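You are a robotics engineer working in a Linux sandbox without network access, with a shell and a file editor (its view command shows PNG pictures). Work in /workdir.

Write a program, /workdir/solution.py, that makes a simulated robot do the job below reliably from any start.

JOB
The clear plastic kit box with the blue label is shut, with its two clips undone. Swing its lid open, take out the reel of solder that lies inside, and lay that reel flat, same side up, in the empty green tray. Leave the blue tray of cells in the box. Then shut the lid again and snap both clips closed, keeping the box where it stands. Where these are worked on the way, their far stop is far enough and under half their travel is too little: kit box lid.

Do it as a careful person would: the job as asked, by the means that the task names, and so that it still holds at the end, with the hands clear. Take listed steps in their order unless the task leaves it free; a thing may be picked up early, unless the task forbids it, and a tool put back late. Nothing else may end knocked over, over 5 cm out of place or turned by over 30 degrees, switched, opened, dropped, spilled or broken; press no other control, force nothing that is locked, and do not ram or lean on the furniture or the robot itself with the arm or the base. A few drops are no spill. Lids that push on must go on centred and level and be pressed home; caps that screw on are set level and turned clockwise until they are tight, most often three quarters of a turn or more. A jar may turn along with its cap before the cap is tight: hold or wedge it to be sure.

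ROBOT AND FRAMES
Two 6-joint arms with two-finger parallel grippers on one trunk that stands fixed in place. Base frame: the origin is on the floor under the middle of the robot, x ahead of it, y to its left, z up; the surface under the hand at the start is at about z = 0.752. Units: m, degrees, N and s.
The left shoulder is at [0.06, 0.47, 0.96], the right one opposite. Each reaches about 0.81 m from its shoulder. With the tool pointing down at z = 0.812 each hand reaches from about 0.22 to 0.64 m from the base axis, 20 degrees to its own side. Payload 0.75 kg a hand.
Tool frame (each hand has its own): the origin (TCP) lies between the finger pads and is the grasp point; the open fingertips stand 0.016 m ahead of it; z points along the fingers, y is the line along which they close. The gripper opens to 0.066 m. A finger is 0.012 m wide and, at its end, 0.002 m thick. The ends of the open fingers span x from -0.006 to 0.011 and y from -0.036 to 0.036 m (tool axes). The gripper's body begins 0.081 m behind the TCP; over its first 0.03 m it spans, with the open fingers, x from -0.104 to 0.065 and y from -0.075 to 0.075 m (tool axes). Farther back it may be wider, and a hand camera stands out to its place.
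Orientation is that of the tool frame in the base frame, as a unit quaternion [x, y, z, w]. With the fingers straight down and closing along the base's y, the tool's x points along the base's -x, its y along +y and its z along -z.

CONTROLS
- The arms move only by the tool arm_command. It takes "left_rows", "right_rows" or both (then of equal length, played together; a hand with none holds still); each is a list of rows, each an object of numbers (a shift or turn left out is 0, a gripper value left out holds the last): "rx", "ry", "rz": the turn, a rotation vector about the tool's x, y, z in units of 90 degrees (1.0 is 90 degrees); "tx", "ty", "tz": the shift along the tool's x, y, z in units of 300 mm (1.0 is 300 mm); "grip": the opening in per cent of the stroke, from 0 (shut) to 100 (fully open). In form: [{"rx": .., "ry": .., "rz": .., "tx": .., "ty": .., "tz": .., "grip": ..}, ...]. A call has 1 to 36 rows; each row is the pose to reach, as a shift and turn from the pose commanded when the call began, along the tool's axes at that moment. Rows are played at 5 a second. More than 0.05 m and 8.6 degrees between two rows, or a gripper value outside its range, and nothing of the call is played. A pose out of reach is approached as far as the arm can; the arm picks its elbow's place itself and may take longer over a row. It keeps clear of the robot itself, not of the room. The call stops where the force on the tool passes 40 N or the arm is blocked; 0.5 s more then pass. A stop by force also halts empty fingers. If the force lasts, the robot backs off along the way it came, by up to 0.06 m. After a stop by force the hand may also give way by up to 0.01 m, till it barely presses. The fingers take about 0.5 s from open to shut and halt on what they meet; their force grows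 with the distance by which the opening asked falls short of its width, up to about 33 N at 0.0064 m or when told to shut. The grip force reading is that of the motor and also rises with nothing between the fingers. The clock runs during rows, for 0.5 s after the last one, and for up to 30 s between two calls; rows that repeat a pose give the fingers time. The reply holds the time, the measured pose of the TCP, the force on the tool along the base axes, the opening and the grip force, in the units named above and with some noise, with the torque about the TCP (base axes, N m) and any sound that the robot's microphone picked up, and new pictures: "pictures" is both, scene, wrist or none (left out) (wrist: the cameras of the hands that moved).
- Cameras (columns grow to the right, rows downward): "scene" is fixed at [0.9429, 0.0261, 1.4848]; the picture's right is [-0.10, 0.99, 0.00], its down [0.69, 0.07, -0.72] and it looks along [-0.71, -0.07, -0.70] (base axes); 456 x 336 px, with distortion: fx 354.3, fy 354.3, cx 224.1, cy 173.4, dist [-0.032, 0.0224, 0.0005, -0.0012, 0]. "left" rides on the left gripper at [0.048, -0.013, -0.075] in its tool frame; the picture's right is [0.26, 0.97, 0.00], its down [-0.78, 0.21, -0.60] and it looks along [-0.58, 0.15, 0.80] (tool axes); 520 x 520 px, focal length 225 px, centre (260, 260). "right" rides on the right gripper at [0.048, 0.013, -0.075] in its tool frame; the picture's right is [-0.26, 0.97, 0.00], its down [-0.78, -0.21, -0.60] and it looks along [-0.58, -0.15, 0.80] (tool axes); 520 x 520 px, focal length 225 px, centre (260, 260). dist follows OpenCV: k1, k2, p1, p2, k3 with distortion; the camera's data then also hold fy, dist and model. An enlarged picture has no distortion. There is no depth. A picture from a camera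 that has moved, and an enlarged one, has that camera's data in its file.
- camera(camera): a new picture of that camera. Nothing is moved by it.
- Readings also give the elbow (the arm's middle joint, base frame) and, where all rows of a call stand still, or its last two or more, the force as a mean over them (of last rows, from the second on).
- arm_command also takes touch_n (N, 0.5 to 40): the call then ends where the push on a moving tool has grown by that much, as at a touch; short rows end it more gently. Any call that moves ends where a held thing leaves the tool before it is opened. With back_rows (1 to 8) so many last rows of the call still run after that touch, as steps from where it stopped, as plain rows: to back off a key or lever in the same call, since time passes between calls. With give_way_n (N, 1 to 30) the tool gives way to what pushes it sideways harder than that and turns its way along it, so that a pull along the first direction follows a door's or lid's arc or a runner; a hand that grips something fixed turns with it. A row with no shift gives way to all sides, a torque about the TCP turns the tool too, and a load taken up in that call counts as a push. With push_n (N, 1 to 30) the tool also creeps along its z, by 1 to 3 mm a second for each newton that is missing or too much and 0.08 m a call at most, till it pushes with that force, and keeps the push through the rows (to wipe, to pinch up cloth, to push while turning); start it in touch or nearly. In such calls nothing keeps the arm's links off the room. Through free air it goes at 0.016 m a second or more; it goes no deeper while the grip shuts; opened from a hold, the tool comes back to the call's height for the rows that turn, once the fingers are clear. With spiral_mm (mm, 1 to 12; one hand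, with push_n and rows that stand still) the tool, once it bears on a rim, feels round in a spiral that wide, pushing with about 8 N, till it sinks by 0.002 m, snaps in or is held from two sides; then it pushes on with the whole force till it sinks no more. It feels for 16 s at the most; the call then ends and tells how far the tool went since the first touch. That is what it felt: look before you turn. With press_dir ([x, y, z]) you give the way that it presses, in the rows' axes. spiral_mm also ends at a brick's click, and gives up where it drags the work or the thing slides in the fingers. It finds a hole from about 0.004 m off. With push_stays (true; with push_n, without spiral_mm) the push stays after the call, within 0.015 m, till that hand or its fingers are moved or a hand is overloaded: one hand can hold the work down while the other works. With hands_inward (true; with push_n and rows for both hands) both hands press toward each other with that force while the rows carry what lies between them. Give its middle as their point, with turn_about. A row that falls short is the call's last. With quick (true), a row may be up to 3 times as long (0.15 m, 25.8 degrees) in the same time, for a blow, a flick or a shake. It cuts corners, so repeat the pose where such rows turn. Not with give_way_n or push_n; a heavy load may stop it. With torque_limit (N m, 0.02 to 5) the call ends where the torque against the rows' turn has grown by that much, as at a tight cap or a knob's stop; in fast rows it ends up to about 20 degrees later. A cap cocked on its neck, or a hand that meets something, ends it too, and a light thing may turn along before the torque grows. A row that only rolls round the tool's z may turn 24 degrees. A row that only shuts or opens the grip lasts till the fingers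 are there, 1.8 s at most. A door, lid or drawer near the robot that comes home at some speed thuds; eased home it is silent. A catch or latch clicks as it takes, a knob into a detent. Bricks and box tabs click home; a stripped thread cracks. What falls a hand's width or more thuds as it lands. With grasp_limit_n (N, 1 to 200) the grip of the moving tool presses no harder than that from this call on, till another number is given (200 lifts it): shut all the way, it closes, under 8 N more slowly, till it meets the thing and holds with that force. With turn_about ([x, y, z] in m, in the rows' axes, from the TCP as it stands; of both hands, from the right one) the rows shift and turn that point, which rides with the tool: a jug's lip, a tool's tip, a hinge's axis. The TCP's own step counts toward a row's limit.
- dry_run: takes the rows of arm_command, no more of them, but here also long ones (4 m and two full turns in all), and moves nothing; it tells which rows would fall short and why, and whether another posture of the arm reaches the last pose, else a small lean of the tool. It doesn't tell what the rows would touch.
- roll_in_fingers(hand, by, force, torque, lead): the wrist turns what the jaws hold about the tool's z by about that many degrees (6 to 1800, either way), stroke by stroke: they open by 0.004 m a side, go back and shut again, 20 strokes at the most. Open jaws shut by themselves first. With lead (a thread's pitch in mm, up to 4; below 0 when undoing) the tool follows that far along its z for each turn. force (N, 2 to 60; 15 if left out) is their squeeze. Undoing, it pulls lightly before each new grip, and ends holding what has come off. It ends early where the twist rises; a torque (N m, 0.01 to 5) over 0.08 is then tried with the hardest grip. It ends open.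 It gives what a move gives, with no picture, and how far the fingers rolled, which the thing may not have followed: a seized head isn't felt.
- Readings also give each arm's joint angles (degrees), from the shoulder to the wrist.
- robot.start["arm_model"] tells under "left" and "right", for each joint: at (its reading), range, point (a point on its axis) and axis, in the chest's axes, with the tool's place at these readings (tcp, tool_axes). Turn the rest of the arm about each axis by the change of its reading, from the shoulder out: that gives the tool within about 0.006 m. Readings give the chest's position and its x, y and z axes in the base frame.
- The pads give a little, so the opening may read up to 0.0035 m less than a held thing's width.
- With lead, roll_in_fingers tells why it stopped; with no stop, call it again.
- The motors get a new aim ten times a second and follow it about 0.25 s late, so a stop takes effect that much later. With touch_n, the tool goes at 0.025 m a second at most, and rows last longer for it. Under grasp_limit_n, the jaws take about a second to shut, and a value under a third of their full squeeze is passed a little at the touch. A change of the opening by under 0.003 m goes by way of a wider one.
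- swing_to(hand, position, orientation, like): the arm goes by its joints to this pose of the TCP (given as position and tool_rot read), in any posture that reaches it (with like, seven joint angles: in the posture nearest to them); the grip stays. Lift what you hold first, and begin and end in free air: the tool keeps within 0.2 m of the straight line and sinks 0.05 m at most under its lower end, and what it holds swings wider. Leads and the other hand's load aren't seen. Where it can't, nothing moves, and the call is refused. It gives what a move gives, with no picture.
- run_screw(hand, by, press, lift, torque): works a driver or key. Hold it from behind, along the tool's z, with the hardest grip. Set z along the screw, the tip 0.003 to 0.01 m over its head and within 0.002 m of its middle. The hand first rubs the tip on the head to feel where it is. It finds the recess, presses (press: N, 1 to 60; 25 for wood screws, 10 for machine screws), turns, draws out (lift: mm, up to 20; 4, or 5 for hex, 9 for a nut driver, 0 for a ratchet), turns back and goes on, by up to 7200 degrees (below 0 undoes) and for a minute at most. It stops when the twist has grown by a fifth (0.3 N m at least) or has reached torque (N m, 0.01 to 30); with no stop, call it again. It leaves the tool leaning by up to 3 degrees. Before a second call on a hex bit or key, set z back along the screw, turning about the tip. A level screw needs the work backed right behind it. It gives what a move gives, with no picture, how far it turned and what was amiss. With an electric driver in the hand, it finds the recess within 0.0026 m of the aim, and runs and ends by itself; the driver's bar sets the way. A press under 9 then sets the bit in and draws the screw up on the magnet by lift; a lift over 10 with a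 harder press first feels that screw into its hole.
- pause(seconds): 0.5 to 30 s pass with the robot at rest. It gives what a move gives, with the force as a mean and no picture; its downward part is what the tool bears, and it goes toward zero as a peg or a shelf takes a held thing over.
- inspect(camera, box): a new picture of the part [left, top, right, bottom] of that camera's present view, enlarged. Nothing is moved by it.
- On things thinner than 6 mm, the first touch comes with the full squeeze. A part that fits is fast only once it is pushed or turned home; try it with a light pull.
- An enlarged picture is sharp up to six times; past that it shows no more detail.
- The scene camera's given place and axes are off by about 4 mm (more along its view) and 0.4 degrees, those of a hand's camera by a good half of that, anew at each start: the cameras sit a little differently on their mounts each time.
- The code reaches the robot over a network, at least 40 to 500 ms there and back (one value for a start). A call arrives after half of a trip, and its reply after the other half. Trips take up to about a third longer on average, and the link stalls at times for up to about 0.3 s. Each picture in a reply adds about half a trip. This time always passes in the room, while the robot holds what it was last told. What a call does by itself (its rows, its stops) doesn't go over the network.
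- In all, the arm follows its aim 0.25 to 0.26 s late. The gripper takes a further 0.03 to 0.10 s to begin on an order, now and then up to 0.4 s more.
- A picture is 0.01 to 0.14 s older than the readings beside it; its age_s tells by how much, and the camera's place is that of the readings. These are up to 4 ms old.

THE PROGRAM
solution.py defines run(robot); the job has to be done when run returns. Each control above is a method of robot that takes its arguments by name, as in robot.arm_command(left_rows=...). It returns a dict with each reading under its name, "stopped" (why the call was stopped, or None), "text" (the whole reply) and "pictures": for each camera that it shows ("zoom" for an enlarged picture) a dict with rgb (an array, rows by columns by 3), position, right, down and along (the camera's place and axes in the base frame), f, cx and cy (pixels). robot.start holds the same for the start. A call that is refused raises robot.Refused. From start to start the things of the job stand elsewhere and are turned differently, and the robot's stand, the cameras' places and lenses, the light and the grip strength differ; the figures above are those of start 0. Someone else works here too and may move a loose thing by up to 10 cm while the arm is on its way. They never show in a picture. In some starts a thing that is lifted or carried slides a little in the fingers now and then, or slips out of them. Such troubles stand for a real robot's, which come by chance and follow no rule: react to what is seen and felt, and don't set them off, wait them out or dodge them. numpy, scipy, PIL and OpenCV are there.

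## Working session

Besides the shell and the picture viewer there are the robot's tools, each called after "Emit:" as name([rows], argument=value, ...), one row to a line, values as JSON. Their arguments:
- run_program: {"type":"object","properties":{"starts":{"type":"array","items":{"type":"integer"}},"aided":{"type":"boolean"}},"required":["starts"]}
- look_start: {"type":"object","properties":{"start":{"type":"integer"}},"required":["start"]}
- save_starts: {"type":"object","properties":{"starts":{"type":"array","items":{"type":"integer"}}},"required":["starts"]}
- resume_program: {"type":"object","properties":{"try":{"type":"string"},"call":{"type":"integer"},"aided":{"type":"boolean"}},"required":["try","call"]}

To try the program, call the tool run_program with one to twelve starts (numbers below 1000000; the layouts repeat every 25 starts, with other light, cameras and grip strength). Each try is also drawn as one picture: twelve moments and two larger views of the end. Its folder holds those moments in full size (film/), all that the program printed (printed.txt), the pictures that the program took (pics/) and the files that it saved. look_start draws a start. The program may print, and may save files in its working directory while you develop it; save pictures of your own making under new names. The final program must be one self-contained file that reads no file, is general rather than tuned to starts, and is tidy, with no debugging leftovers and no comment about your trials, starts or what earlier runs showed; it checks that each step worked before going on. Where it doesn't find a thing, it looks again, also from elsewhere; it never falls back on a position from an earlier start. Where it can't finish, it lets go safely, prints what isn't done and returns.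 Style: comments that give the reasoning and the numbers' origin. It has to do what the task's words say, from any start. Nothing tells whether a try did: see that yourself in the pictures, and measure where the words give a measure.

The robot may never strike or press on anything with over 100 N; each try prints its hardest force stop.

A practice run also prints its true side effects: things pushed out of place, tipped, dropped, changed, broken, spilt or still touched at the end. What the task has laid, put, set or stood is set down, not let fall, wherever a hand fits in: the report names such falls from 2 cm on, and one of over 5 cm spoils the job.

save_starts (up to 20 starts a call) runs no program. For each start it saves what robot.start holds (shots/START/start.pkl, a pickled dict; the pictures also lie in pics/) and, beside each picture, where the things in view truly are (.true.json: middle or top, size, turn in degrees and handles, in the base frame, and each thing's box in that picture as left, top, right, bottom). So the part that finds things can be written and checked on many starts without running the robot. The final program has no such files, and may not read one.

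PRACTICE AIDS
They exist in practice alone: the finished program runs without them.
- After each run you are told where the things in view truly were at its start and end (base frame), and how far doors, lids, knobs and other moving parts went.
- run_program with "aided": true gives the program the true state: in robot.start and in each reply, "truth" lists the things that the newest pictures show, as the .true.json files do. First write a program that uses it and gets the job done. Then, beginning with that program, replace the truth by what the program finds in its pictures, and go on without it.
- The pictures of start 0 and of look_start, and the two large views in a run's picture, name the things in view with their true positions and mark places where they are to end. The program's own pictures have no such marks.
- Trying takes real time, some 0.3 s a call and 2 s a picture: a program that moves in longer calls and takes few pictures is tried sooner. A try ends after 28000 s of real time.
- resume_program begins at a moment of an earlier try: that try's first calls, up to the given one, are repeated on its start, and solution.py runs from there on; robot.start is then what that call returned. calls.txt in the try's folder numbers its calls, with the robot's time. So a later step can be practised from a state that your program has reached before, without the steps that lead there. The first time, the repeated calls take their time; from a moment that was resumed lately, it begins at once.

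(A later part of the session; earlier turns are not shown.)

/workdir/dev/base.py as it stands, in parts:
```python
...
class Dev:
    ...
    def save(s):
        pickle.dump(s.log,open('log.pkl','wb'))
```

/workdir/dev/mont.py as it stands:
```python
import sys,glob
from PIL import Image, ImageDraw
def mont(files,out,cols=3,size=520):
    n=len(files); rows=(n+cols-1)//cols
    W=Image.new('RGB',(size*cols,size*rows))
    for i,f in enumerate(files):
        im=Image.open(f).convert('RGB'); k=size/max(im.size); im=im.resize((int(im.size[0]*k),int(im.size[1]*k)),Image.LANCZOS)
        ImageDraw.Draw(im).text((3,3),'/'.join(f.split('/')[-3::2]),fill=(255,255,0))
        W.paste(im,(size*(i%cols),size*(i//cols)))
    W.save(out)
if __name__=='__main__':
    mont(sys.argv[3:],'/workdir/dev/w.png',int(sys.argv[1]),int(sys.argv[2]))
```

Emit:
run_program(starts=[1,3,5,8,12,14,17,19], aided=true)

```text
start 1: the program ran to its end; ended at 16 s after 15 calls; force stops 0; side effects: none; picture: runs/004_start1/film.png
truly, at the start (base frame, m): kit box lid middle [0.374, 0.158, 0.791], turned to -0.0 degrees (shut 0.0, open 186.0); reel of solder middle [0.41, 0.15, 0.766], turned -90.0 degrees; parts tray top [0.682, 0.203, 0.754], turned 87.0 degrees; left kit box clip middle [0.328, 0.067, 0.786], turned to 80.0 degrees (shut 0.0, open 80.0); fresh alkaline cell middle [0.325, 0.107, 0.761], turned 0.0 degrees; fresh alkaline cell middle [0.325, 0.124, 0.761], turned 0.0 degrees; sealed controller board pack middle [0.536, -0.11, 0.76], turned 0.0 degrees; sealed character display pack middle [0.479, -0.215, 0.761], turned 0.0 degrees; fresh alkaline cell middle [0.325, 0.141, 0.761], turned 0.0 degrees; tray of fresh cells middle [0.325, 0.15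, 0.76], turned 0.0 degrees; clear kit box middle [0.375, 0.158, 0.769], turned 0.0 degrees; ultrasonic sensor middle [0.546, -0.159, 0.759], turned -103.0 degrees; fresh alkaline cell middle [0.325, 0.158, 0.761], turned 0.0 degrees; sealed diode pack middle [0.553, -0.199, 0.758], turned 0.0 degrees; fresh alkaline cell middle [0.325, 0.175, 0.761], turned 0.0 degrees; fresh alkaline cell middle [0.325, 0.192, 0.761], turned 0.0 degrees
truly, at the end (base frame, m): kit box lid middle [0.374, 0.158, 0.791], turned to -0.0 degrees (shut 0.0, open 186.0); reel of solder middle [0.41, 0.15, 0.766], turned -90.0 degrees; parts tray top [0.682, 0.203, 0.754], turned 87.0 degrees; right kit box clip middle [0.422, 0.067, 0.787], turned to 80.0 degrees (shut 0.0, open 80.0); left kit box clip middle [0.328, 0.067, 0.786], turned to 80.0 degrees (shut 0.0, open 80.0); clear kit box middle [0.375, 0.158, 0.769], turned 0.0 degrees; fresh alkaline cell middle [0.325, 0.192, 0.761], turned 0.0 degrees; fresh alkaline cell middle [0.325, 0.175, 0.761], turned 0.0 degrees; fresh alkaline cell middle [0.325, 0.158, 0.761], turned 0.0 degrees; fresh alkaline cell middle [0.325, 0.141, 0.761], turned 0.0 degrees; tray of fresh cells middle [0.325, 0.15, 0.76], turned 0.0 degrees; fresh alkaline cell middle [0.325, 0.124, 0.761], turned 0.0 degrees; yellow wire reel middle [0.38, 0.3, 0.763], turned -90.0 degrees; fresh alkaline cell middle [0.325, 0.107, 0.761], turned 0.0 degrees; sealed controller board pack middle [0.536, -0.11, 0.76], turned 0.0 degrees; sealed character display pack middle [0.479, -0.215, 0.761], turned 0.0 degrees
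truly, parts that move: kit box lid turns from 0 (shut) to 186 (open) degrees: -0 at the start, -0 to -0 on the way, -0 at the end; left kit box clip turns from 0 (shut) to 80 (open) degrees: 80 at the start, 80 to 80 on the way, 80 at the end; right kit box clip turns from 0 (shut) to 80 (open) degrees: 80 at the start, 80 to 80 on the way, 80 at the end
L left t 3.9 n 5 pos [0.3293 0.4357 0.9994] err mm [-0.7 -2.3 -0.6] rot err [-0.3  0.8 -0.1] F [13.3, 0.0, 3.8] gap 0.066 stop None
R1 right t 6.7 n 10 pos [0.372  0.0662 0.913 ] err mm [-3.  -1.8  4. ] rot err [-0.  -0.1 -0.1] F [-11.8, -17.7, 0.0] gap 0.066 stop None
R2 right t 9.5 n 4 pos [0.3297 0.0407 0.8091] err mm [ 1.7  2.7 -9.9] rot err [-0.6  0.3  0.7] F [7.2, 9.8, -3.2] gap 0.066 stop None
R3 right t 12.6 n 6 pos [ 0.3719 -0.0942  0.9577] err mm [ -3.1  -2.2 -11.3] rot err [-0.3  1.1 -0.4] F [0.1, -0.1, -8.5] gap 0.066 stop None
L1 left t 14.8 n 7 pos [0.3944 0.2037 0.8907] err mm [-0.6  5.7  1.7] rot err [ 0.9 -0.4  0.2] F [-10.0, 7.0, 2.4] gap 0.066 stop None

start 3: the program ran to its end; ended at 15 s after 15 calls; force stops 0; side effects: none; picture: runs/004_start3/film.png
truly, at the start (base frame, m): kit box lid middle [0.374, -0.042, 0.791], turned to -0.0 degrees (shut 0.0, open 186.0); reel of solder middle [0.41, -0.05, 0.766], turned -90.0 degrees; parts tray top [0.609, -0.042, 0.754], turned -154.0 degrees; right kit box clip middle [0.421, -0.133, 0.787], turned to 80.0 degrees (shut 0.0, open 80.0); left kit box clip middle [0.327, -0.133, 0.786], turned to 80.0 degrees (shut 0.0, open 80.0); fresh alkaline cell middle [0.325, -0.008, 0.761], turned 0.0 degrees; fresh alkaline cell middle [0.325, -0.025, 0.761], turned 0.0 degrees; fresh alkaline cell middle [0.325, -0.042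, 0.761], turned 0.0 degrees; fresh alkaline cell middle [0.325, -0.059, 0.761], turned 0.0 degrees; tray of fresh cells middle [0.325, -0.05, 0.76], turned 0.0 degrees; yellow wire reel middle [0.38, 0.1, 0.763], turned -90.0 degrees; clear kit box middle [0.375, -0.042, 0.769], turned 0.0 degrees; fresh alkaline cell middle [0.325, -0.076, 0.761], turned 0.0 degrees; fresh alkaline cell middle [0.325, -0.093, 0.761], turned 0.0 degrees; sealed controller board pack middle [0.536, -0.31, 0.76], turned 0.0 degrees; ultrasonic sensor middle [0.546, -0.359, 0.759], turned -103.0 degrees
truly, at the end (base frame, m): kit box lid middle [0.374, -0.042, 0.791], turned to -0.0 degrees (shut 0.0, open 186.0); reel of solder middle [0.41, -0.05, 0.766], turned -90.0 degrees; parts tray top [0.609, -0.042, 0.754], turned -154.0 degrees; right kit box clip middle [0.421, -0.133, 0.787], turned to 80.0 degrees (shut 0.0, open 80.0); left kit box clip middle [0.327, -0.133, 0.786], turned to 80.0 degrees (shut 0.0, open 80.0); clear kit box middle [0.375, -0.042, 0.769], turned 0.0 degrees; fresh alkaline cell middle [0.325, -0.008, 0.761], turned 0.0 degrees; fresh alkaline cell middle [0.325, -0.025, 0.761], turned 0.0 degrees; fresh alkaline cell middle [0.325, -0.042, 0.761], turned 0.0 degrees; fresh alkaline cell middle [0.325, -0.059, 0.761], turned 0.0 degrees; tray of fresh cells middle [0.325, -0.05, 0.76], turned 0.0 degrees; yellow wire reel middle [0.38, 0.1, 0.763], turned -90.0 degrees; fresh alkaline cell middle [0.325, -0.076, 0.761], turned 0.0 degrees; fresh alkaline cell middle [0.325, -0.093, 0.761], turned 0.0 degrees; sealed controller board pack middle [0.536, -0.31, 0.76], turned 0.0 degrees; sealed character display pack middle [0.479, -0.415, 0.761],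 turned 0.0 degrees
truly, parts that move: kit box lid turns from 0 (shut) to 186 (open) degrees: -0 at the start, -0 to -0 on the way, -0 at the end; right kit box clip turns from 0 (shut) to 80 (open) degrees: 80 at the start, 80 to 80 on the way, 80 at the end; left kit box clip turns from 0 (shut) to 80 (open) degrees: 80 at the start, 80 to 80 on the way, 80 at the end
L left t 3.3 n 5 pos [0.3284 0.2345 0.9972] err mm [-1.6 -3.5 -2.8] rot err [ 0.3  1.  -0. ] F [8.8, -8.6, 2.5] gap 0.0662 stop None
R1 right t 6.0 n 10 pos [ 0.3779 -0.132   0.9177] err mm [2.9 0.  8.7] rot err [ 0.4 -0.7 -0.3] F [1.7, 0.2, 6.2] gap 0.0663 stop None
R2 right t 8.6 n 4 pos [ 0.3283 -0.1586  0.8177] err mm [ 0.3  3.4 -1.3] rot err [ 0.1 -0.5  0.3] F [0.5, 3.3, 5.0] gap 0.0663 stop None
R3 right t 11.6 n 6 pos [ 0.3711 -0.295   0.9533] err mm [ -3.9  -3.  -15.7] rot err [-0.6  2.5  0. ] F [2.0, 1.7, -10.9] gap 0.0663 stop None
L1 left t 13.8 n 7 pos [0.3955 0.0034 0.8991] err mm [ 0.5  5.4 10.1] rot err [-0.  -0.7  0.1] F [-9.1, 11.5, 1.4] gap 0.0662 stop None

start 5: the program ran to its end; ended at 11 s after 15 calls; force stops 0; side effects: none; picture: runs/004_start5/film.png
truly, at the start (base frame, m): kit box lid middle [0.324, -0.042, 0.791], turned to -0.0 degrees (shut 0.0, open 186.0); reel of solder middle [0.36, -0.05, 0.766], turned -90.0 degrees; parts tray top [0.543, -0.021, 0.754], turned -103.0 degrees; right kit box clip middle [0.371, -0.133, 0.787], turned to 80.0 degrees (shut 0.0, open 80.0); yellow wire reel middle [0.33, 0.1, 0.763], turned -90.0 degrees; fresh alkaline cell middle [0.275, -0.008, 0.761], turned 0.0 degrees; clear kit box middle [0.325, -0.042, 0.769], turned 0.0 degrees; fresh alkaline cell middle [0.275, -0.025, 0.761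], turned 0.0 degrees; fresh alkaline cell middle [0.275, -0.042, 0.761], turned 0.0 degrees; fresh alkaline cell middle [0.275, -0.059, 0.761], turned 0.0 degrees; tray of fresh cells middle [0.275, -0.05, 0.76], turned 0.0 degrees; fresh alkaline cell middle [0.275, -0.076, 0.761], turned 0.0 degrees; fresh alkaline cell middle [0.275, -0.093, 0.761], turned 0.0 degrees; parts tray middle [0.543, -0.021, 0.764], turned -103.0 degrees; sealed controller board pack middle [0.486, -0.309, 0.76], turned 0.0 degrees
truly, at the end (base frame, m): kit box lid middle [0.324, -0.042, 0.791], turned to -0.0 degrees (shut 0.0, open 186.0); reel of solder middle [0.36, -0.05, 0.766], turned -90.0 degrees; parts tray top [0.543, -0.021, 0.754], turned -103.0 degrees; right kit box clip middle [0.371, -0.133, 0.787], turned to 80.0 degrees (shut 0.0, open 80.0); left kit box clip middle [0.277, -0.133, 0.786], turned to 80.0 degrees (shut 0.0, open 80.0); clear kit box middle [0.325, -0.042, 0.769], turned 0.0 degrees; fresh alkaline cell middle [0.275, -0.008, 0.761], turned 0.0 degrees; fresh alkaline cell middle [0.275, -0.025, 0.761], turned 0.0 degrees; fresh alkaline cell middle [0.275, -0.042, 0.761], turned 0.0 degrees; fresh alkaline cell middle [0.275, -0.059, 0.761], turned 0.0 degrees; tray of fresh cells middle [0.275, -0.05, 0.76], turned 0.0 degrees; yellow wire reel middle [0.33, 0.1, 0.763], turned -90.0 degrees; fresh alkaline cell middle [0.275, -0.076, 0.761], turned 0.0 degrees; fresh alkaline cell middle [0.275, -0.093, 0.761], turned 0.0 degrees; parts tray middle [0.543, -0.021, 0.764], turned -103.0 degrees; sealed controller board pack middle [0.486, -0.309, 0.76], turned 0.0 degrees
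truly, parts that move: kit box lid turns from 0 (shut) to 186 (open) degrees: -0 at the start, -0 to -0 on the way, -0 at the end; right kit box clip turns from 0 (shut) to 80 (open) degrees: 80 at the start, 80 to 80 on the way, 80 at the end; left kit box clip turns from 0 (shut) to 80 (open) degrees: 80 at the start, 80 to 80 on the way, 80 at the end
L left t 2.4 n 5 pos [0.3301 0.2352 0.9956] err mm [ 0.1 -2.8 -4.4] rot err [0.4 0.8 0.3] F [9.3, -10.7, 2.9] gap 0.0657 stop None
R1 right t 5.0 n 10 pos [ 0.3236 -0.1327  0.918 ] err mm [-1.4 -0.7  9. ] rot err [ 0.4 -0.6 -0.1] F [1.0, 3.2, 7.0] gap 0.066 stop None
R2 right t 6.9 n 4 pos [ 0.2814 -0.1583  0.818 ] err mm [ 3.4  3.7 -1. ] rot err [ 0.  -0.3 -0. ] F [1.0, 3.6, 5.0] gap 0.066 stop None
R3 right t 9.0 n 6 pos [ 0.3245 -0.2935  0.9526] err mm [ -0.5  -1.5 -16.4] rot err [-0.6  2.   0.5] F [-1.1, 1.0, -10.8] gap 0.066 stop None
L1 left t 10.8 n 6 pos [0.3469 0.0019 0.9002] err mm [ 1.9  3.9 11.2] rot err [ 0.1 -0.7  0.1] F [-6.9, 13.5, 0.8] gap 0.0657 stop None

start 8: the program ran to its end; ended at 12 s after 15 calls; force stops 0; side effects: none; picture: runs/004_start8/film.png
truly, at the start (base frame, m): kit box lid middle [0.324, -0.092, 0.791], turned to -0.0 degrees (shut 0.0, open 186.0); reel of solder middle [0.36, -0.1, 0.766], turned -90.0 degrees; parts tray top [0.555, -0.023, 0.754], turned -138.0 degrees; left kit box clip middle [0.277, -0.183, 0.786], turned to 80.0 degrees (shut 0.0, open 80.0); yellow wire reel middle [0.33, 0.05, 0.763], turned -90.0 degrees; fresh alkaline cell middle [0.275, -0.058, 0.761], turned 0.0 degrees; fresh alkaline cell middle [0.275, -0.075, 0.761], turned 0.0 degrees; fresh alkaline cell middle [0.275, -0.092, 0.761], turned 0.0 degrees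; clear kit box middle [0.325, -0.092, 0.769], turned 0.0 degrees; fresh alkaline cell middle [0.275, -0.109, 0.761], turned 0.0 degrees; tray of fresh cells middle [0.275, -0.1, 0.76], turned 0.0 degrees; fresh alkaline cell middle [0.275, -0.126, 0.761], turned 0.0 degrees; fresh alkaline cell middle [0.275, -0.143, 0.761], turned 0.0 degrees; parts tray middle [0.555, -0.023, 0.764], turned -138.0 degrees; sealed controller board pack middle [0.486, -0.359, 0.76], turned 0.0 degrees
truly, at the end (base frame, m): kit box lid middle [0.324, -0.092, 0.791], turned to -0.0 degrees (shut 0.0, open 186.0); reel of solder middle [0.36, -0.1, 0.766], turned -90.0 degrees; parts tray top [0.555, -0.023, 0.754], turned -138.0 degrees; right kit box clip middle [0.371, -0.183, 0.787], turned to 80.0 degrees (shut 0.0, open 80.0); left kit box clip middle [0.277, -0.183, 0.786], turned to 80.0 degrees (shut 0.0, open 80.0); clear kit box middle [0.325, -0.092, 0.769], turned 0.0 degrees; fresh alkaline cell middle [0.275, -0.058, 0.761], turned 0.0 degrees; fresh alkaline cell middle [0.275, -0.075, 0.761], turned 0.0 degrees; fresh alkaline cell middle [0.275, -0.092, 0.761], turned 0.0 degrees; yellow wire reel middle [0.33, 0.05, 0.763], turned -90.0 degrees; fresh alkaline cell middle [0.275, -0.109, 0.761], turned 0.0 degrees; tray of fresh cells middle [0.275, -0.1, 0.76], turned 0.0 degrees; fresh alkaline cell middle [0.275, -0.126, 0.761], turned 0.0 degrees; fresh alkaline cell middle [0.275, -0.143, 0.761], turned 0.0 degrees; parts tray middle [0.555, -0.023, 0.764], turned -138.0 degrees; sealed controller board pack middle [0.486, -0.359, 0.76], turned 0.0 degrees
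truly, parts that move: kit box lid turns from 0 (shut) to 186 (open) degrees: -0 at the start, -0 to -0 on the way, -0 at the end; left kit box clip turns from 0 (shut) to 80 (open) degrees: 80 at the start, 80 to 80 on the way, 80 at the end; right kit box clip turns from 0 (shut) to 80 (open) degrees: 80 at the start, 80 to 80 on the way, 80 at the end
L left t 2.5 n 5 pos [0.3311 0.1875 0.9943] err mm [ 1.1 -0.5 -5.7] rot err [0.4 0.6 0.1] F [7.4, -10.6, 2.6] gap 0.0659 stop None
R1 right t 5.2 n 10 pos [ 0.3245 -0.1805  0.9144] err mm [-0.5  1.5  5.4] rot err [ 0.3 -0.6  0.1] F [1.3, 0.8, 5.7] gap 0.0658 stop None
R2 right t 7.1 n 4 pos [ 0.2826 -0.2094  0.8185] err mm [ 4.6  2.6 -0.5] rot err [-0.3 -0.4  0.2] F [2.2, 1.9, 4.5] gap 0.0658 stop None
R3 right t 9.3 n 6 pos [ 0.3208 -0.3466  0.9568] err mm [ -4.2  -4.6 -12.2] rot err [ 0.5  1.9 -0. ] F [0.8, 0.9, -10.1] gap 0.0658 stop None
L1 left t 11.2 n 6 pos [ 0.3444 -0.048   0.9011] err mm [-0.6  4.  12.1] rot err [-0.2 -0.6  0.2] F [-6.2, 14.2, 0.2] gap 0.0659 stop None

start 12: the program ran to its end; ended at 17 s after 15 calls; force stops 0; side effects: none; picture: runs/004_start12/film.png
truly, at the start (base frame, m): kit box lid middle [0.424, 0.008, 0.791], turned to -0.0 degrees (shut 0.0, open 186.0); reel of solder middle [0.46, 0.0, 0.766], turned -90.0 degrees; parts tray top [0.629, 0.07, 0.754], turned -170.0 degrees; fresh alkaline cell middle [0.375, 0.042, 0.761], turned 0.0 degrees; yellow wire reel middle [0.43, 0.15, 0.763], turned -90.0 degrees; fresh alkaline cell middle [0.375, 0.025, 0.761], turned 0.0 degrees; fresh alkaline cell middle [0.375, 0.008, 0.761], turned 0.0 degrees; fresh alkaline cell middle [0.375, -0.009, 0.761], turned 0.0 degrees; tray of fresh cells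 middle [0.375, 0.0, 0.76], turned 0.0 degrees; clear kit box middle [0.425, 0.009, 0.769], turned 0.0 degrees; fresh alkaline cell middle [0.375, -0.026, 0.761], turned 0.0 degrees; fresh alkaline cell middle [0.375, -0.043, 0.761], turned 0.0 degrees; parts tray middle [0.629, 0.07, 0.764], turned -170.0 degrees; sealed controller board pack middle [0.586, -0.259, 0.76], turned 0.0 degrees; sealed character display pack middle [0.529, -0.364, 0.761], turned 0.0 degrees; ultrasonic sensor middle [0.596, -0.309, 0.759], turned -103.0 degrees
truly, at the end (base frame, m): kit box lid middle [0.424, 0.008, 0.791], turned to -0.0 degrees (shut 0.0, open 186.0); reel of solder middle [0.46, 0.0, 0.766], turned -90.0 degrees; parts tray top [0.629, 0.07, 0.754], turned -170.0 degrees; right kit box clip middle [0.472, -0.083, 0.787], turned to 80.0 degrees (shut 0.0, open 80.0); left kit box clip middle [0.378, -0.083, 0.786], turned to 80.0 degrees (shut 0.0, open 80.0); clear kit box middle [0.425, 0.009, 0.769], turned 0.0 degrees; fresh alkaline cell middle [0.375, 0.042, 0.761], turned 0.0 degrees; fresh alkaline cell middle [0.375, 0.025, 0.761], turned 0.0 degrees; fresh alkaline cell middle [0.375, 0.008, 0.761], turned 0.0 degrees; fresh alkaline cell middle [0.375, -0.009, 0.761], turned 0.0 degrees; tray of fresh cells middle [0.375, 0.0, 0.76], turned 0.0 degrees; yellow wire reel middle [0.43, 0.15, 0.763], turned -90.0 degrees; fresh alkaline cell middle [0.375, -0.026, 0.761], turned 0.0 degrees; fresh alkaline cell middle [0.375, -0.043, 0.761], turned 0.0 degrees; parts tray middle [0.629, 0.07, 0.764], turned -170.0 degrees; sealed controller board pack middle [0.586, -0.259, 0.76], turned 0.0 degrees
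truly, parts that move: kit box lid turns from 0 (shut) to 186 (open) degrees: -0 at the start, -0 to -0 on the way, -0 at the end; right kit box clip turns from 0 (shut) to 80 (open) degrees: 80 at the start, 80 to 80 on the way, 80 at the end; left kit box clip turns from 0 (shut) to 80 (open) degrees: 80 at the start, 80 to 80 on the way, 80 at the end
L left t 4.1 n 5 pos [0.3277 0.2861 0.999 ] err mm [-2.3 -2.9 -1. ] rot err [ 0.1  0.4 -0. ] F [9.4, -8.1, 4.6] gap 0.0659 stop None
R1 right t 7.0 n 10 pos [ 0.4225 -0.0828  0.9111] err mm [-2.5 -1.8  2.1] rot err [-0.4  0.1 -0.2] F [-11.8, -10.0, -0.3] gap 0.0662 stop None
R2 right t 9.8 n 4 pos [ 0.3835 -0.1051  0.8243] err mm [5.5 5.9 5.3] rot err [ 0.9 -0.9  0.5] F [1.6, 1.4, 5.2] gap 0.0662 stop None
R3 right t 13.1 n 6 pos [ 0.4213 -0.2417  0.9501] err mm [ -3.7  -0.7 -18.9] rot err [-0.6  2.3  0. ] F [-0.3, 0.5, -8.0] gap 0.0662 stop None
L1 left t 15.3 n 7 pos [0.4482 0.0553 0.8939] err mm [3.2 6.3 4.9] rot err [0.2 0.1 0. ] F [-11.0, 11.8, 0.5] gap 0.0659 stop None

start 14: the program ran to its end; ended at 12 s after 15 calls; force stops 0; side effects: none; picture: runs/004_start14/film.png
truly, at the start (base frame, m): kit box lid middle [0.324, -0.092, 0.791], turned to -0.0 degrees (shut 0.0, open 186.0); reel of solder middle [0.36, -0.1, 0.766], turned -90.0 degrees; parts tray top [0.586, -0.057, 0.754], turned -85.0 degrees; left kit box clip middle [0.278, -0.183, 0.786], turned to 80.0 degrees (shut 0.0, open 80.0); yellow wire reel middle [0.33, 0.05, 0.763], turned -90.0 degrees; fresh alkaline cell middle [0.275, -0.058, 0.761], turned 0.0 degrees; fresh alkaline cell middle [0.275, -0.075, 0.761], turned 0.0 degrees; fresh alkaline cell middle [0.275, -0.092, 0.761], turned 0.0 degrees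; clear kit box middle [0.325, -0.091, 0.769], turned 0.0 degrees; fresh alkaline cell middle [0.275, -0.109, 0.761], turned 0.0 degrees; tray of fresh cells middle [0.275, -0.1, 0.76], turned 0.0 degrees; fresh alkaline cell middle [0.275, -0.126, 0.761], turned 0.0 degrees; fresh alkaline cell middle [0.275, -0.143, 0.761], turned 0.0 degrees; parts tray middle [0.586, -0.057, 0.764], turned -85.0 degrees; sealed character display pack middle [0.429, -0.464, 0.761], turned 0.0 degrees; sealed controller board pack middle [0.486, -0.359, 0.76], turned 0.0 degrees
truly, at the end (base frame, m): kit box lid middle [0.324, -0.092, 0.791], turned to -0.0 degrees (shut 0.0, open 186.0); reel of solder middle [0.36, -0.1, 0.766], turned -90.0 degrees; parts tray top [0.586, -0.057, 0.754], turned -85.0 degrees; right kit box clip middle [0.372, -0.183, 0.787], turned to 80.0 degrees (shut 0.0, open 80.0); left kit box clip middle [0.278, -0.183, 0.786], turned to 80.0 degrees (shut 0.0, open 80.0); clear kit box middle [0.325, -0.091, 0.769], turned 0.0 degrees; fresh alkaline cell middle [0.275, -0.058, 0.761], turned 0.0 degrees; fresh alkaline cell middle [0.275, -0.075, 0.761], turned 0.0 degrees; fresh alkaline cell middle [0.275, -0.092, 0.761], turned 0.0 degrees; yellow wire reel middle [0.33, 0.05, 0.763], turned -90.0 degrees; fresh alkaline cell middle [0.275, -0.109, 0.761], turned 0.0 degrees; tray of fresh cells middle [0.275, -0.1, 0.76], turned 0.0 degrees; fresh alkaline cell middle [0.275, -0.126, 0.761], turned 0.0 degrees; fresh alkaline cell middle [0.275, -0.143, 0.761], turned 0.0 degrees; sealed controller board pack middle [0.486, -0.359, 0.76], turned 0.0 degrees; sealed character display pack middle [0.429, -0.464, 0.761], turned 0.0 degrees
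truly, parts that move: kit box lid turns from 0 (shut) to 186 (open) degrees: -0 at the start, -0 to -0 on the way, -0 at the end; left kit box clip turns from 0 (shut) to 80 (open) degrees: 80 at the start, 80 to 80 on the way, 80 at the end; right kit box clip turns from 0 (shut) to 80 (open) degrees: 80 at the start, 80 to 80 on the way, 80 at the end
L left t 2.7 n 5 pos [0.3267 0.1869 0.9986] err mm [-3.3 -2.1 -1.4] rot err [0.4 0.8 0.1] F [9.7, -11.9, 2.8] gap 0.0658 stop None
R1 right t 5.4 n 10 pos [ 0.3289 -0.1836  0.9124] err mm [ 3.9 -2.6  3.4] rot err [-0.4 -0.5 -0.2] F [2.1, 1.0, 6.4] gap 0.0658 stop None
R2 right t 7.4 n 4 pos [ 0.2774 -0.2076  0.8182] err mm [-0.6  3.4 -0.8] rot err [ 0.1 -0.8  0.6] F [1.4, 2.5, 5.3] gap 0.0658 stop None
R3 right t 9.8 n 6 pos [ 0.319  -0.3402  0.9619] err mm [-6.   0.8 -7.1] rot err [ 0.1  2.1 -0.1] F [1.5, 2.3, -9.6] gap 0.0658 stop None
L1 left t 11.7 n 6 pos [ 0.3499 -0.0475  0.8971] err mm [4.9 3.5 8.1] rot err [-0.2 -0.7  0.3] F [-9.2, 16.3, 0.6] gap 0.0658 stop None

start 17: the program ran to its end; ended at 12 s after 15 calls; force stops 0; side effects: none; picture: runs/004_start17/film.png
truly, at the start (base frame, m): kit box lid middle [0.324, 0.108, 0.791], turned to -0.0 degrees (shut 0.0, open 186.0); reel of solder middle [0.36, 0.1, 0.766], turned -90.0 degrees; parts tray top [0.616, 0.161, 0.754], turned -26.0 degrees; left kit box clip middle [0.278, 0.017, 0.786], turned to 80.0 degrees (shut 0.0, open 80.0); fresh alkaline cell middle [0.275, 0.057, 0.761], turned 0.0 degrees; yellow wire reel middle [0.33, 0.25, 0.763], turned -90.0 degrees; fresh alkaline cell middle [0.275, 0.074, 0.761], turned 0.0 degrees; fresh alkaline cell middle [0.275, 0.091, 0.761], turned 0.0 degrees; tray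 of fresh cells middle [0.275, 0.1, 0.76], turned 0.0 degrees; fresh alkaline cell middle [0.275, 0.142, 0.761], turned 0.0 degrees; fresh alkaline cell middle [0.275, 0.108, 0.761], turned 0.0 degrees; clear kit box middle [0.325, 0.109, 0.769], turned 0.0 degrees; fresh alkaline cell middle [0.275, 0.125, 0.761], turned 0.0 degrees; sealed controller board pack middle [0.486, -0.159, 0.76], turned 0.0 degrees; sealed character display pack middle [0.429, -0.264, 0.761], turned 0.0 degrees; ultrasonic sensor middle [0.496, -0.209, 0.759], turned -103.0 degrees
truly, at the end (base frame, m): kit box lid middle [0.324, 0.108, 0.791], turned to -0.0 degrees (shut 0.0, open 186.0); reel of solder middle [0.36, 0.1, 0.766], turned -90.0 degrees; parts tray top [0.616, 0.161, 0.754], turned -26.0 degrees; right kit box clip middle [0.372, 0.017, 0.787], turned to 80.0 degrees (shut 0.0, open 80.0); left kit box clip middle [0.278, 0.017, 0.786], turned to 80.0 degrees (shut 0.0, open 80.0); clear kit box middle [0.325, 0.109, 0.769], turned 0.0 degrees; fresh alkaline cell middle [0.275, 0.142, 0.761], turned 0.0 degrees; fresh alkaline cell middle [0.275, 0.125, 0.761], turned 0.0 degrees; fresh alkaline cell middle [0.275, 0.108, 0.761], turned 0.0 degrees; fresh alkaline cell middle [0.275, 0.091, 0.761], turned 0.0 degrees; tray of fresh cells middle [0.275, 0.1, 0.76], turned 0.0 degrees; yellow wire reel middle [0.33, 0.25, 0.763], turned -90.0 degrees; fresh alkaline cell middle [0.275, 0.074, 0.761], turned 0.0 degrees; fresh alkaline cell middle [0.275, 0.057, 0.761], turned 0.0 degrees; sealed controller board pack middle [0.486, -0.159, 0.76], turned 0.0 degrees; sealed character display pack middle [0.429, -0.264, 0.761], turned 0.0 degrees
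truly, parts that move: kit box lid turns from 0 (shut) to 186 (open) degrees: -0 at the start, -0 to -0 on the way, -0 at the end; left kit box clip turns from 0 (shut) to 80 (open) degrees: 80 at the start, 80 to 80 on the way, 80 at the end; right kit box clip turns from 0 (shut) to 80 (open) degrees: 80 at the start, 80 to 80 on the way, 80 at the end
L left t 2.5 n 5 pos [0.3294 0.3885 1.001 ] err mm [-0.6 -0.5  1. ] rot err [-0.   0.5 -0. ] F [10.7, -2.8, 5.6] gap 0.0658 stop None
R1 right t 5.2 n 10 pos [0.3245 0.0184 0.9182] err mm [-0.5 -0.6  9.2] rot err [ 0.4 -0.5 -0.1] F [1.1, 3.0, 6.0] gap 0.0658 stop None
R2 right t 7.1 n 4 pos [ 0.2774 -0.0083  0.8205] err mm [-0.6  2.7  1.5] rot err [ 0.5 -0.1  0.6] F [2.6, 2.7, 4.5] gap 0.0658 stop None
R3 right t 9.4 n 6 pos [ 0.3238 -0.1442  0.95  ] err mm [ -1.2  -3.2 -19. ] rot err [-1.6  1.8 -0.1] F [0.2, -0.5, -9.3] gap 0.0658 stop None
L1 left t 11.5 n 6 pos [0.3445 0.1531 0.8887] err mm [-0.5  4.1 -0.3] rot err [ 0.6 -0.2 -0.3] F [-9.0, 8.8, 1.1] gap 0.0658 stop None

start 19: the program ran to its end; ended at 13 s after 15 calls; force stops 0; side effects: none; picture: runs/004_start19/film.png
truly, at the start (base frame, m): kit box lid middle [0.374, 0.008, 0.791], turned to -0.0 degrees (shut 0.0, open 186.0); reel of solder middle [0.41, 0.0, 0.766], turned -90.0 degrees; parts tray top [0.512, -0.142, 0.754], turned -8.0 degrees; left kit box clip middle [0.328, -0.083, 0.786], turned to 80.0 degrees (shut 0.0, open 80.0); yellow wire reel middle [0.38, 0.15, 0.763], turned -90.0 degrees; fresh alkaline cell middle [0.325, 0.042, 0.761], turned 0.0 degrees; fresh alkaline cell middle [0.325, 0.025, 0.761], turned 0.0 degrees; fresh alkaline cell middle [0.325, 0.008, 0.761], turned 0.0 degrees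; clear kit box middle [0.375, 0.008, 0.769], turned 0.0 degrees; fresh alkaline cell middle [0.325, -0.009, 0.761], turned 0.0 degrees; tray of fresh cells middle [0.325, 0.0, 0.76], turned 0.0 degrees; fresh alkaline cell middle [0.325, -0.026, 0.761], turned 0.0 degrees; fresh alkaline cell middle [0.325, -0.043, 0.761], turned 0.0 degrees; parts tray middle [0.512, -0.142, 0.764], turned -8.0 degrees; sealed controller board pack middle [0.536, -0.26, 0.76], turned 0.0 degrees
truly, at the end (base frame, m): kit box lid middle [0.374, 0.008, 0.791], turned to -0.0 degrees (shut 0.0, open 186.0); reel of solder middle [0.41, 0.0, 0.766], turned -90.0 degrees; parts tray top [0.512, -0.142, 0.754], turned -8.0 degrees; right kit box clip middle [0.422, -0.083, 0.787], turned to 80.0 degrees (shut 0.0, open 80.0); left kit box clip middle [0.328, -0.083, 0.786], turned to 80.0 degrees (shut 0.0, open 80.0); clear kit box middle [0.375, 0.008, 0.769], turned 0.0 degrees; fresh alkaline cell middle [0.325, 0.042, 0.761], turned 0.0 degrees; fresh alkaline cell middle [0.325, 0.025, 0.761], turned 0.0 degrees; fresh alkaline cell middle [0.325, 0.008, 0.761], turned 0.0 degrees; yellow wire reel middle [0.38, 0.15, 0.763], turned -90.0 degrees; fresh alkaline cell middle [0.325, -0.009, 0.761], turned 0.0 degrees; tray of fresh cells middle [0.325, 0.0, 0.76], turned 0.0 degrees; fresh alkaline cell middle [0.325, -0.026, 0.761], turned 0.0 degrees; fresh alkaline cell middle [0.325, -0.043, 0.761], turned 0.0 degrees; sealed controller board pack middle [0.536, -0.26, 0.76], turned 0.0 degrees; sealed character display pack middle [0.479, -0.365, 0.761], turned 0.0 degrees
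truly, parts that move: kit box lid turns from 0 (shut) to 186 (open) degrees: -0 at the start, -0 to -0 on the way, -0 at the end; left kit box clip turns from 0 (shut) to 80 (open) degrees: 80 at the start, 80 to 80 on the way, 80 at the end; right kit box clip turns from 0 (shut) to 80 (open) degrees: 80 at the start, 80 to 80 on the way, 80 at the end
L left t 2.7 n 5 pos [0.3297 0.2859 0.9992] err mm [-0.3 -2.1 -0.8] rot err [ 0.1  0.4 -0. ] F [9.5, -7.2, 3.3] gap 0.0659 stop None
R1 right t 5.6 n 10 pos [ 0.3732 -0.0794  0.9177] err mm [-1.8  2.6  8.7] rot err [ 0.5 -0.4  0.1] F [1.6, 1.4, 5.8] gap 0.0658 stop None
R2 right t 7.5 n 4 pos [ 0.331  -0.1107  0.8194] err mm [3.  1.3 0.4] rot err [ 0.  -0.4  0.1] F [1.0, 2.7, 4.5] gap 0.0658 stop None
R3 right t 10.1 n 6 pos [ 0.3703 -0.2443  0.9503] err mm [ -4.7  -2.3 -18.7] rot err [-0.7  2.4  0.1] F [-1.5, 0.5, -11.9] gap 0.0658 stop None
L1 left t 12.2 n 7 pos [0.3982 0.0545 0.8949] err mm [3.2 6.5 5.9] rot err [ 0.2 -0.4  0.3] F [-8.7, 11.2, 0.8] gap 0.0659 stop None
```

```bash
cd /workdir; ls runs/004_start1/pics | grep zoom.png; python3 dev/mont.py 4 390 runs/004_start{1,5,14,17}/pics/{002,007,010,015}_zoom.png
```

```text
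002_zoom.png
004_zoom.png
009_zoom.png
012_zoom.png
017_zoom.pngTraceback (most recent call last):
  File "/workdir/dev/mont.py", line 12, in <module>
    mont(sys.argv[3:],'/workdir/dev/w.png',int(sys.argv[1]),int(sys.argv[2]))
    ~~~~^^^^^^^^^^^^^^^^^^^^^^^^^^^^^^^^^^^^^^^^^^^^^^^^^^^^^^^^^^^^^^^^^^^^^
  File "/workdir/dev/mont.py", line 7, in mont
    im=Image.open(f).convert('RGB'); k=size/max(im.size); im=im.resize((int(im.size[0]*k),int(im.size[1]*k)),Image.LANCZOS)
       ~~~~~~~~~~^^^
    fp = builtins.open(filename, "rb")
FileNotFoundError: [Errno 2] No such file or directory: 'runs/004_start1/pics/007_zoom.png'
```

View /workdir/dev/w.png

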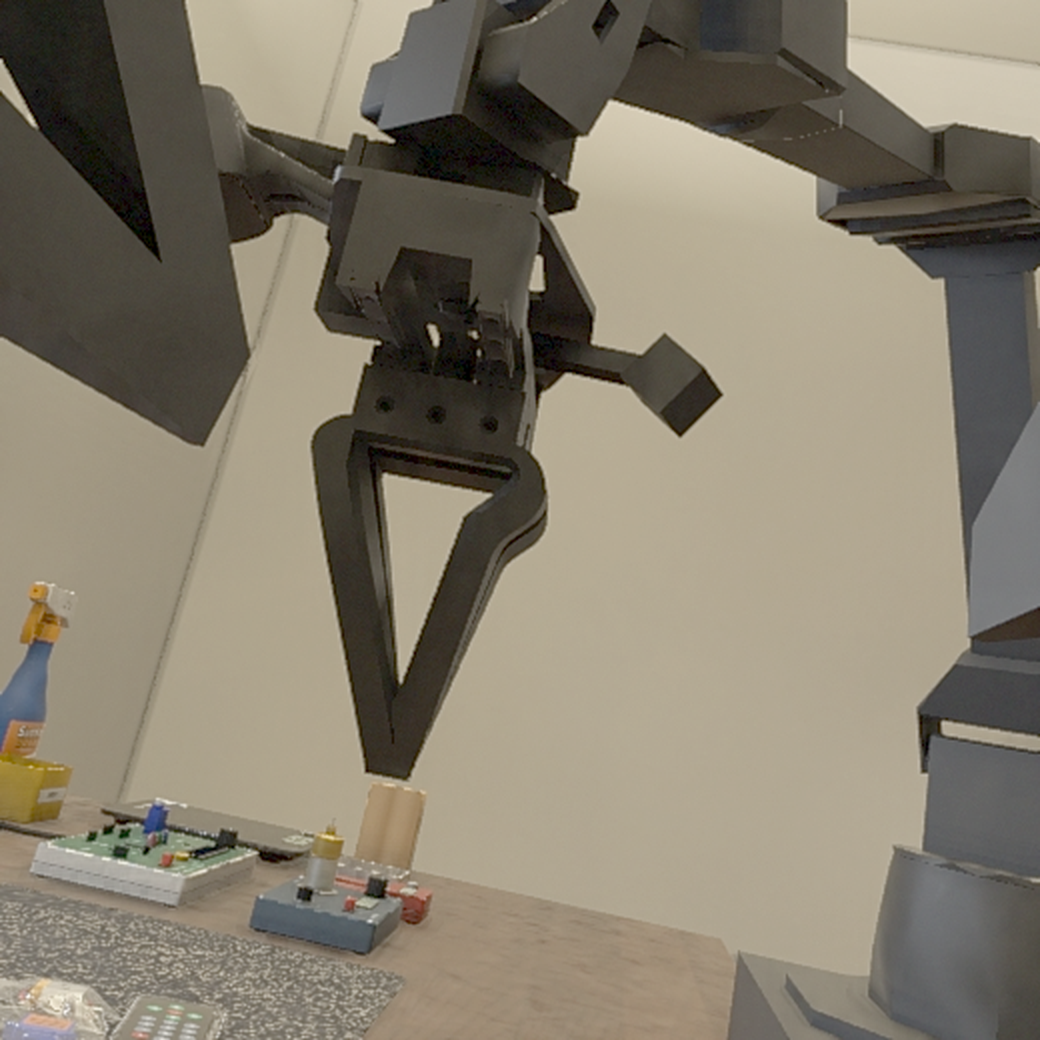

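```bash
cd /workdir; python3 dev/mont.py 4 390 runs/004_start{1,5,14,17}/pics/{002,009,012,017}_zoom.png
```

```text
Traceback (most recent call last):
  File "/workdir/dev/mont.py", line 12, in <module>
    mont(sys.argv[3:],'/workdir/dev/w.png',int(sys.argv[1]),int(sys.argv[2]))
    ~~~~^^^^^^^^^^^^^^^^^^^^^^^^^^^^^^^^^^^^^^^^^^^^^^^^^^^^^^^^^^^^^^^^^^^^^
  File "/workdir/dev/mont.py", line 7, in mont
    im=Image.open(f).convert('RGB'); k=size/max(im.size); im=im.resize((int(im.size[0]*k),int(im.size[1]*k)),Image.LANCZOS)
       ~~~~~~~~~~^^^
FileNotFoundError: [Errno 2] No such file or directory: 'runs/004_start5/pics/009_zoom.png'
```

View /workdir/dev/w.png

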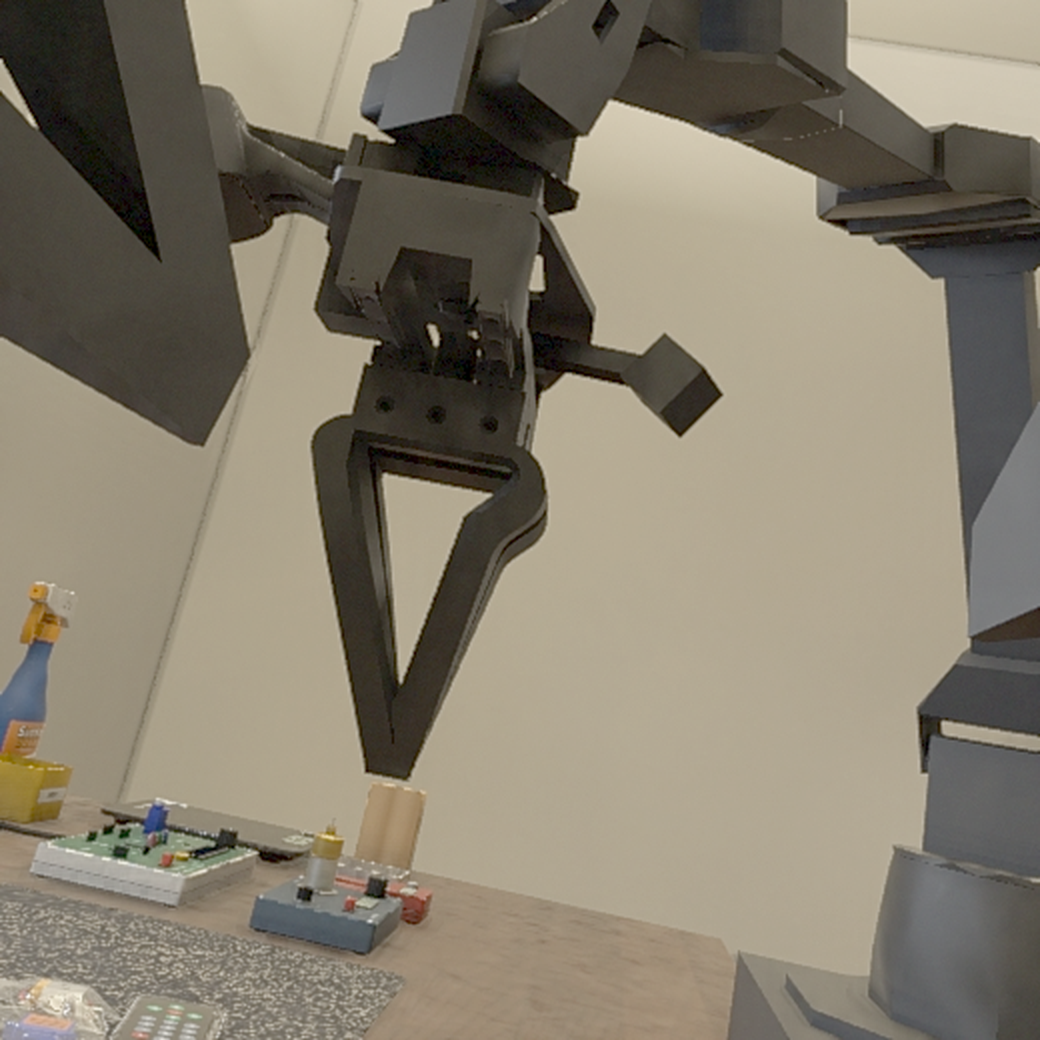

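```bash
cd /workdir; ls runs/004_start5/pics | tr '\n' ' '; cat > dev/lg.py <<'E'
import pickle,glob,numpy as np,cv2
from PIL import Image, ImageDraw
def load(run): return pickle.load(open(f'/workdir/runs/{run}/log.pkl','rb'))
def pics(run,tag=None,cam=None):
    out=[]
    for t,r in load(run):
        for c,p in (r.get('pictures') or {}).items():
            if (tag is None or t==tag or (isinstance(tag,(list,tuple)) and t in tag)) and (cam is None or c==cam): out.append((t,c,p,r))
    return out
def show(ims,cols=4,size=390,labels=None,out='/workdir/dev/w.png',aspect=1.0):
    n=len(ims); rows=(n+cols-1)//cols; hh=int(size*aspect)
    W=Image.new('RGB',(size*cols,hh*rows))
    for i,a in enumerate(ims):
        im=Image.fromarray(np.ascontiguousarray(a).astype(np.uint8)).convert('RGB'); k=min(size/im.size[0],hh/im.size[1]); im=im.resize((int(im.size[0]*k),int(im.size[1]*k)),Image.LANCZOS)
        if labels: ImageDraw.Draw(im).text((3,3),str(labels[i]),fill=(255,255,0))
        W.paste(im,(size*(i%cols),hh*(i//cols)))
    W.save(out)
E
rm dev/w.png; cd dev; python3 -c "
from lg import *
ims=[]
for s in (1,5,14,17):
    ims+=[p['rgb'] for t,c,p,r in pics(f'004_start{s}',['scenebox','R1','R2','L1'],'zoom')]
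show(ims)
"
```

```text
000_left.json 000_left.png 000_right.json 000_right.png 000_scene.json 000_scene.png 001_scene.json 001_scene.png 002_zoom.json 002_zoom.png 003_scene.json 003_scene.png 004_zoom.json 004_zoom.png 007_right.json 007_right.png 008_zoom.json 008_zoom.png 011_right.json 011_right.png 012_zoom.json 012_zoom.png 015_left.json 015_left.png 016_zoom.json 016_zoom.png 
```

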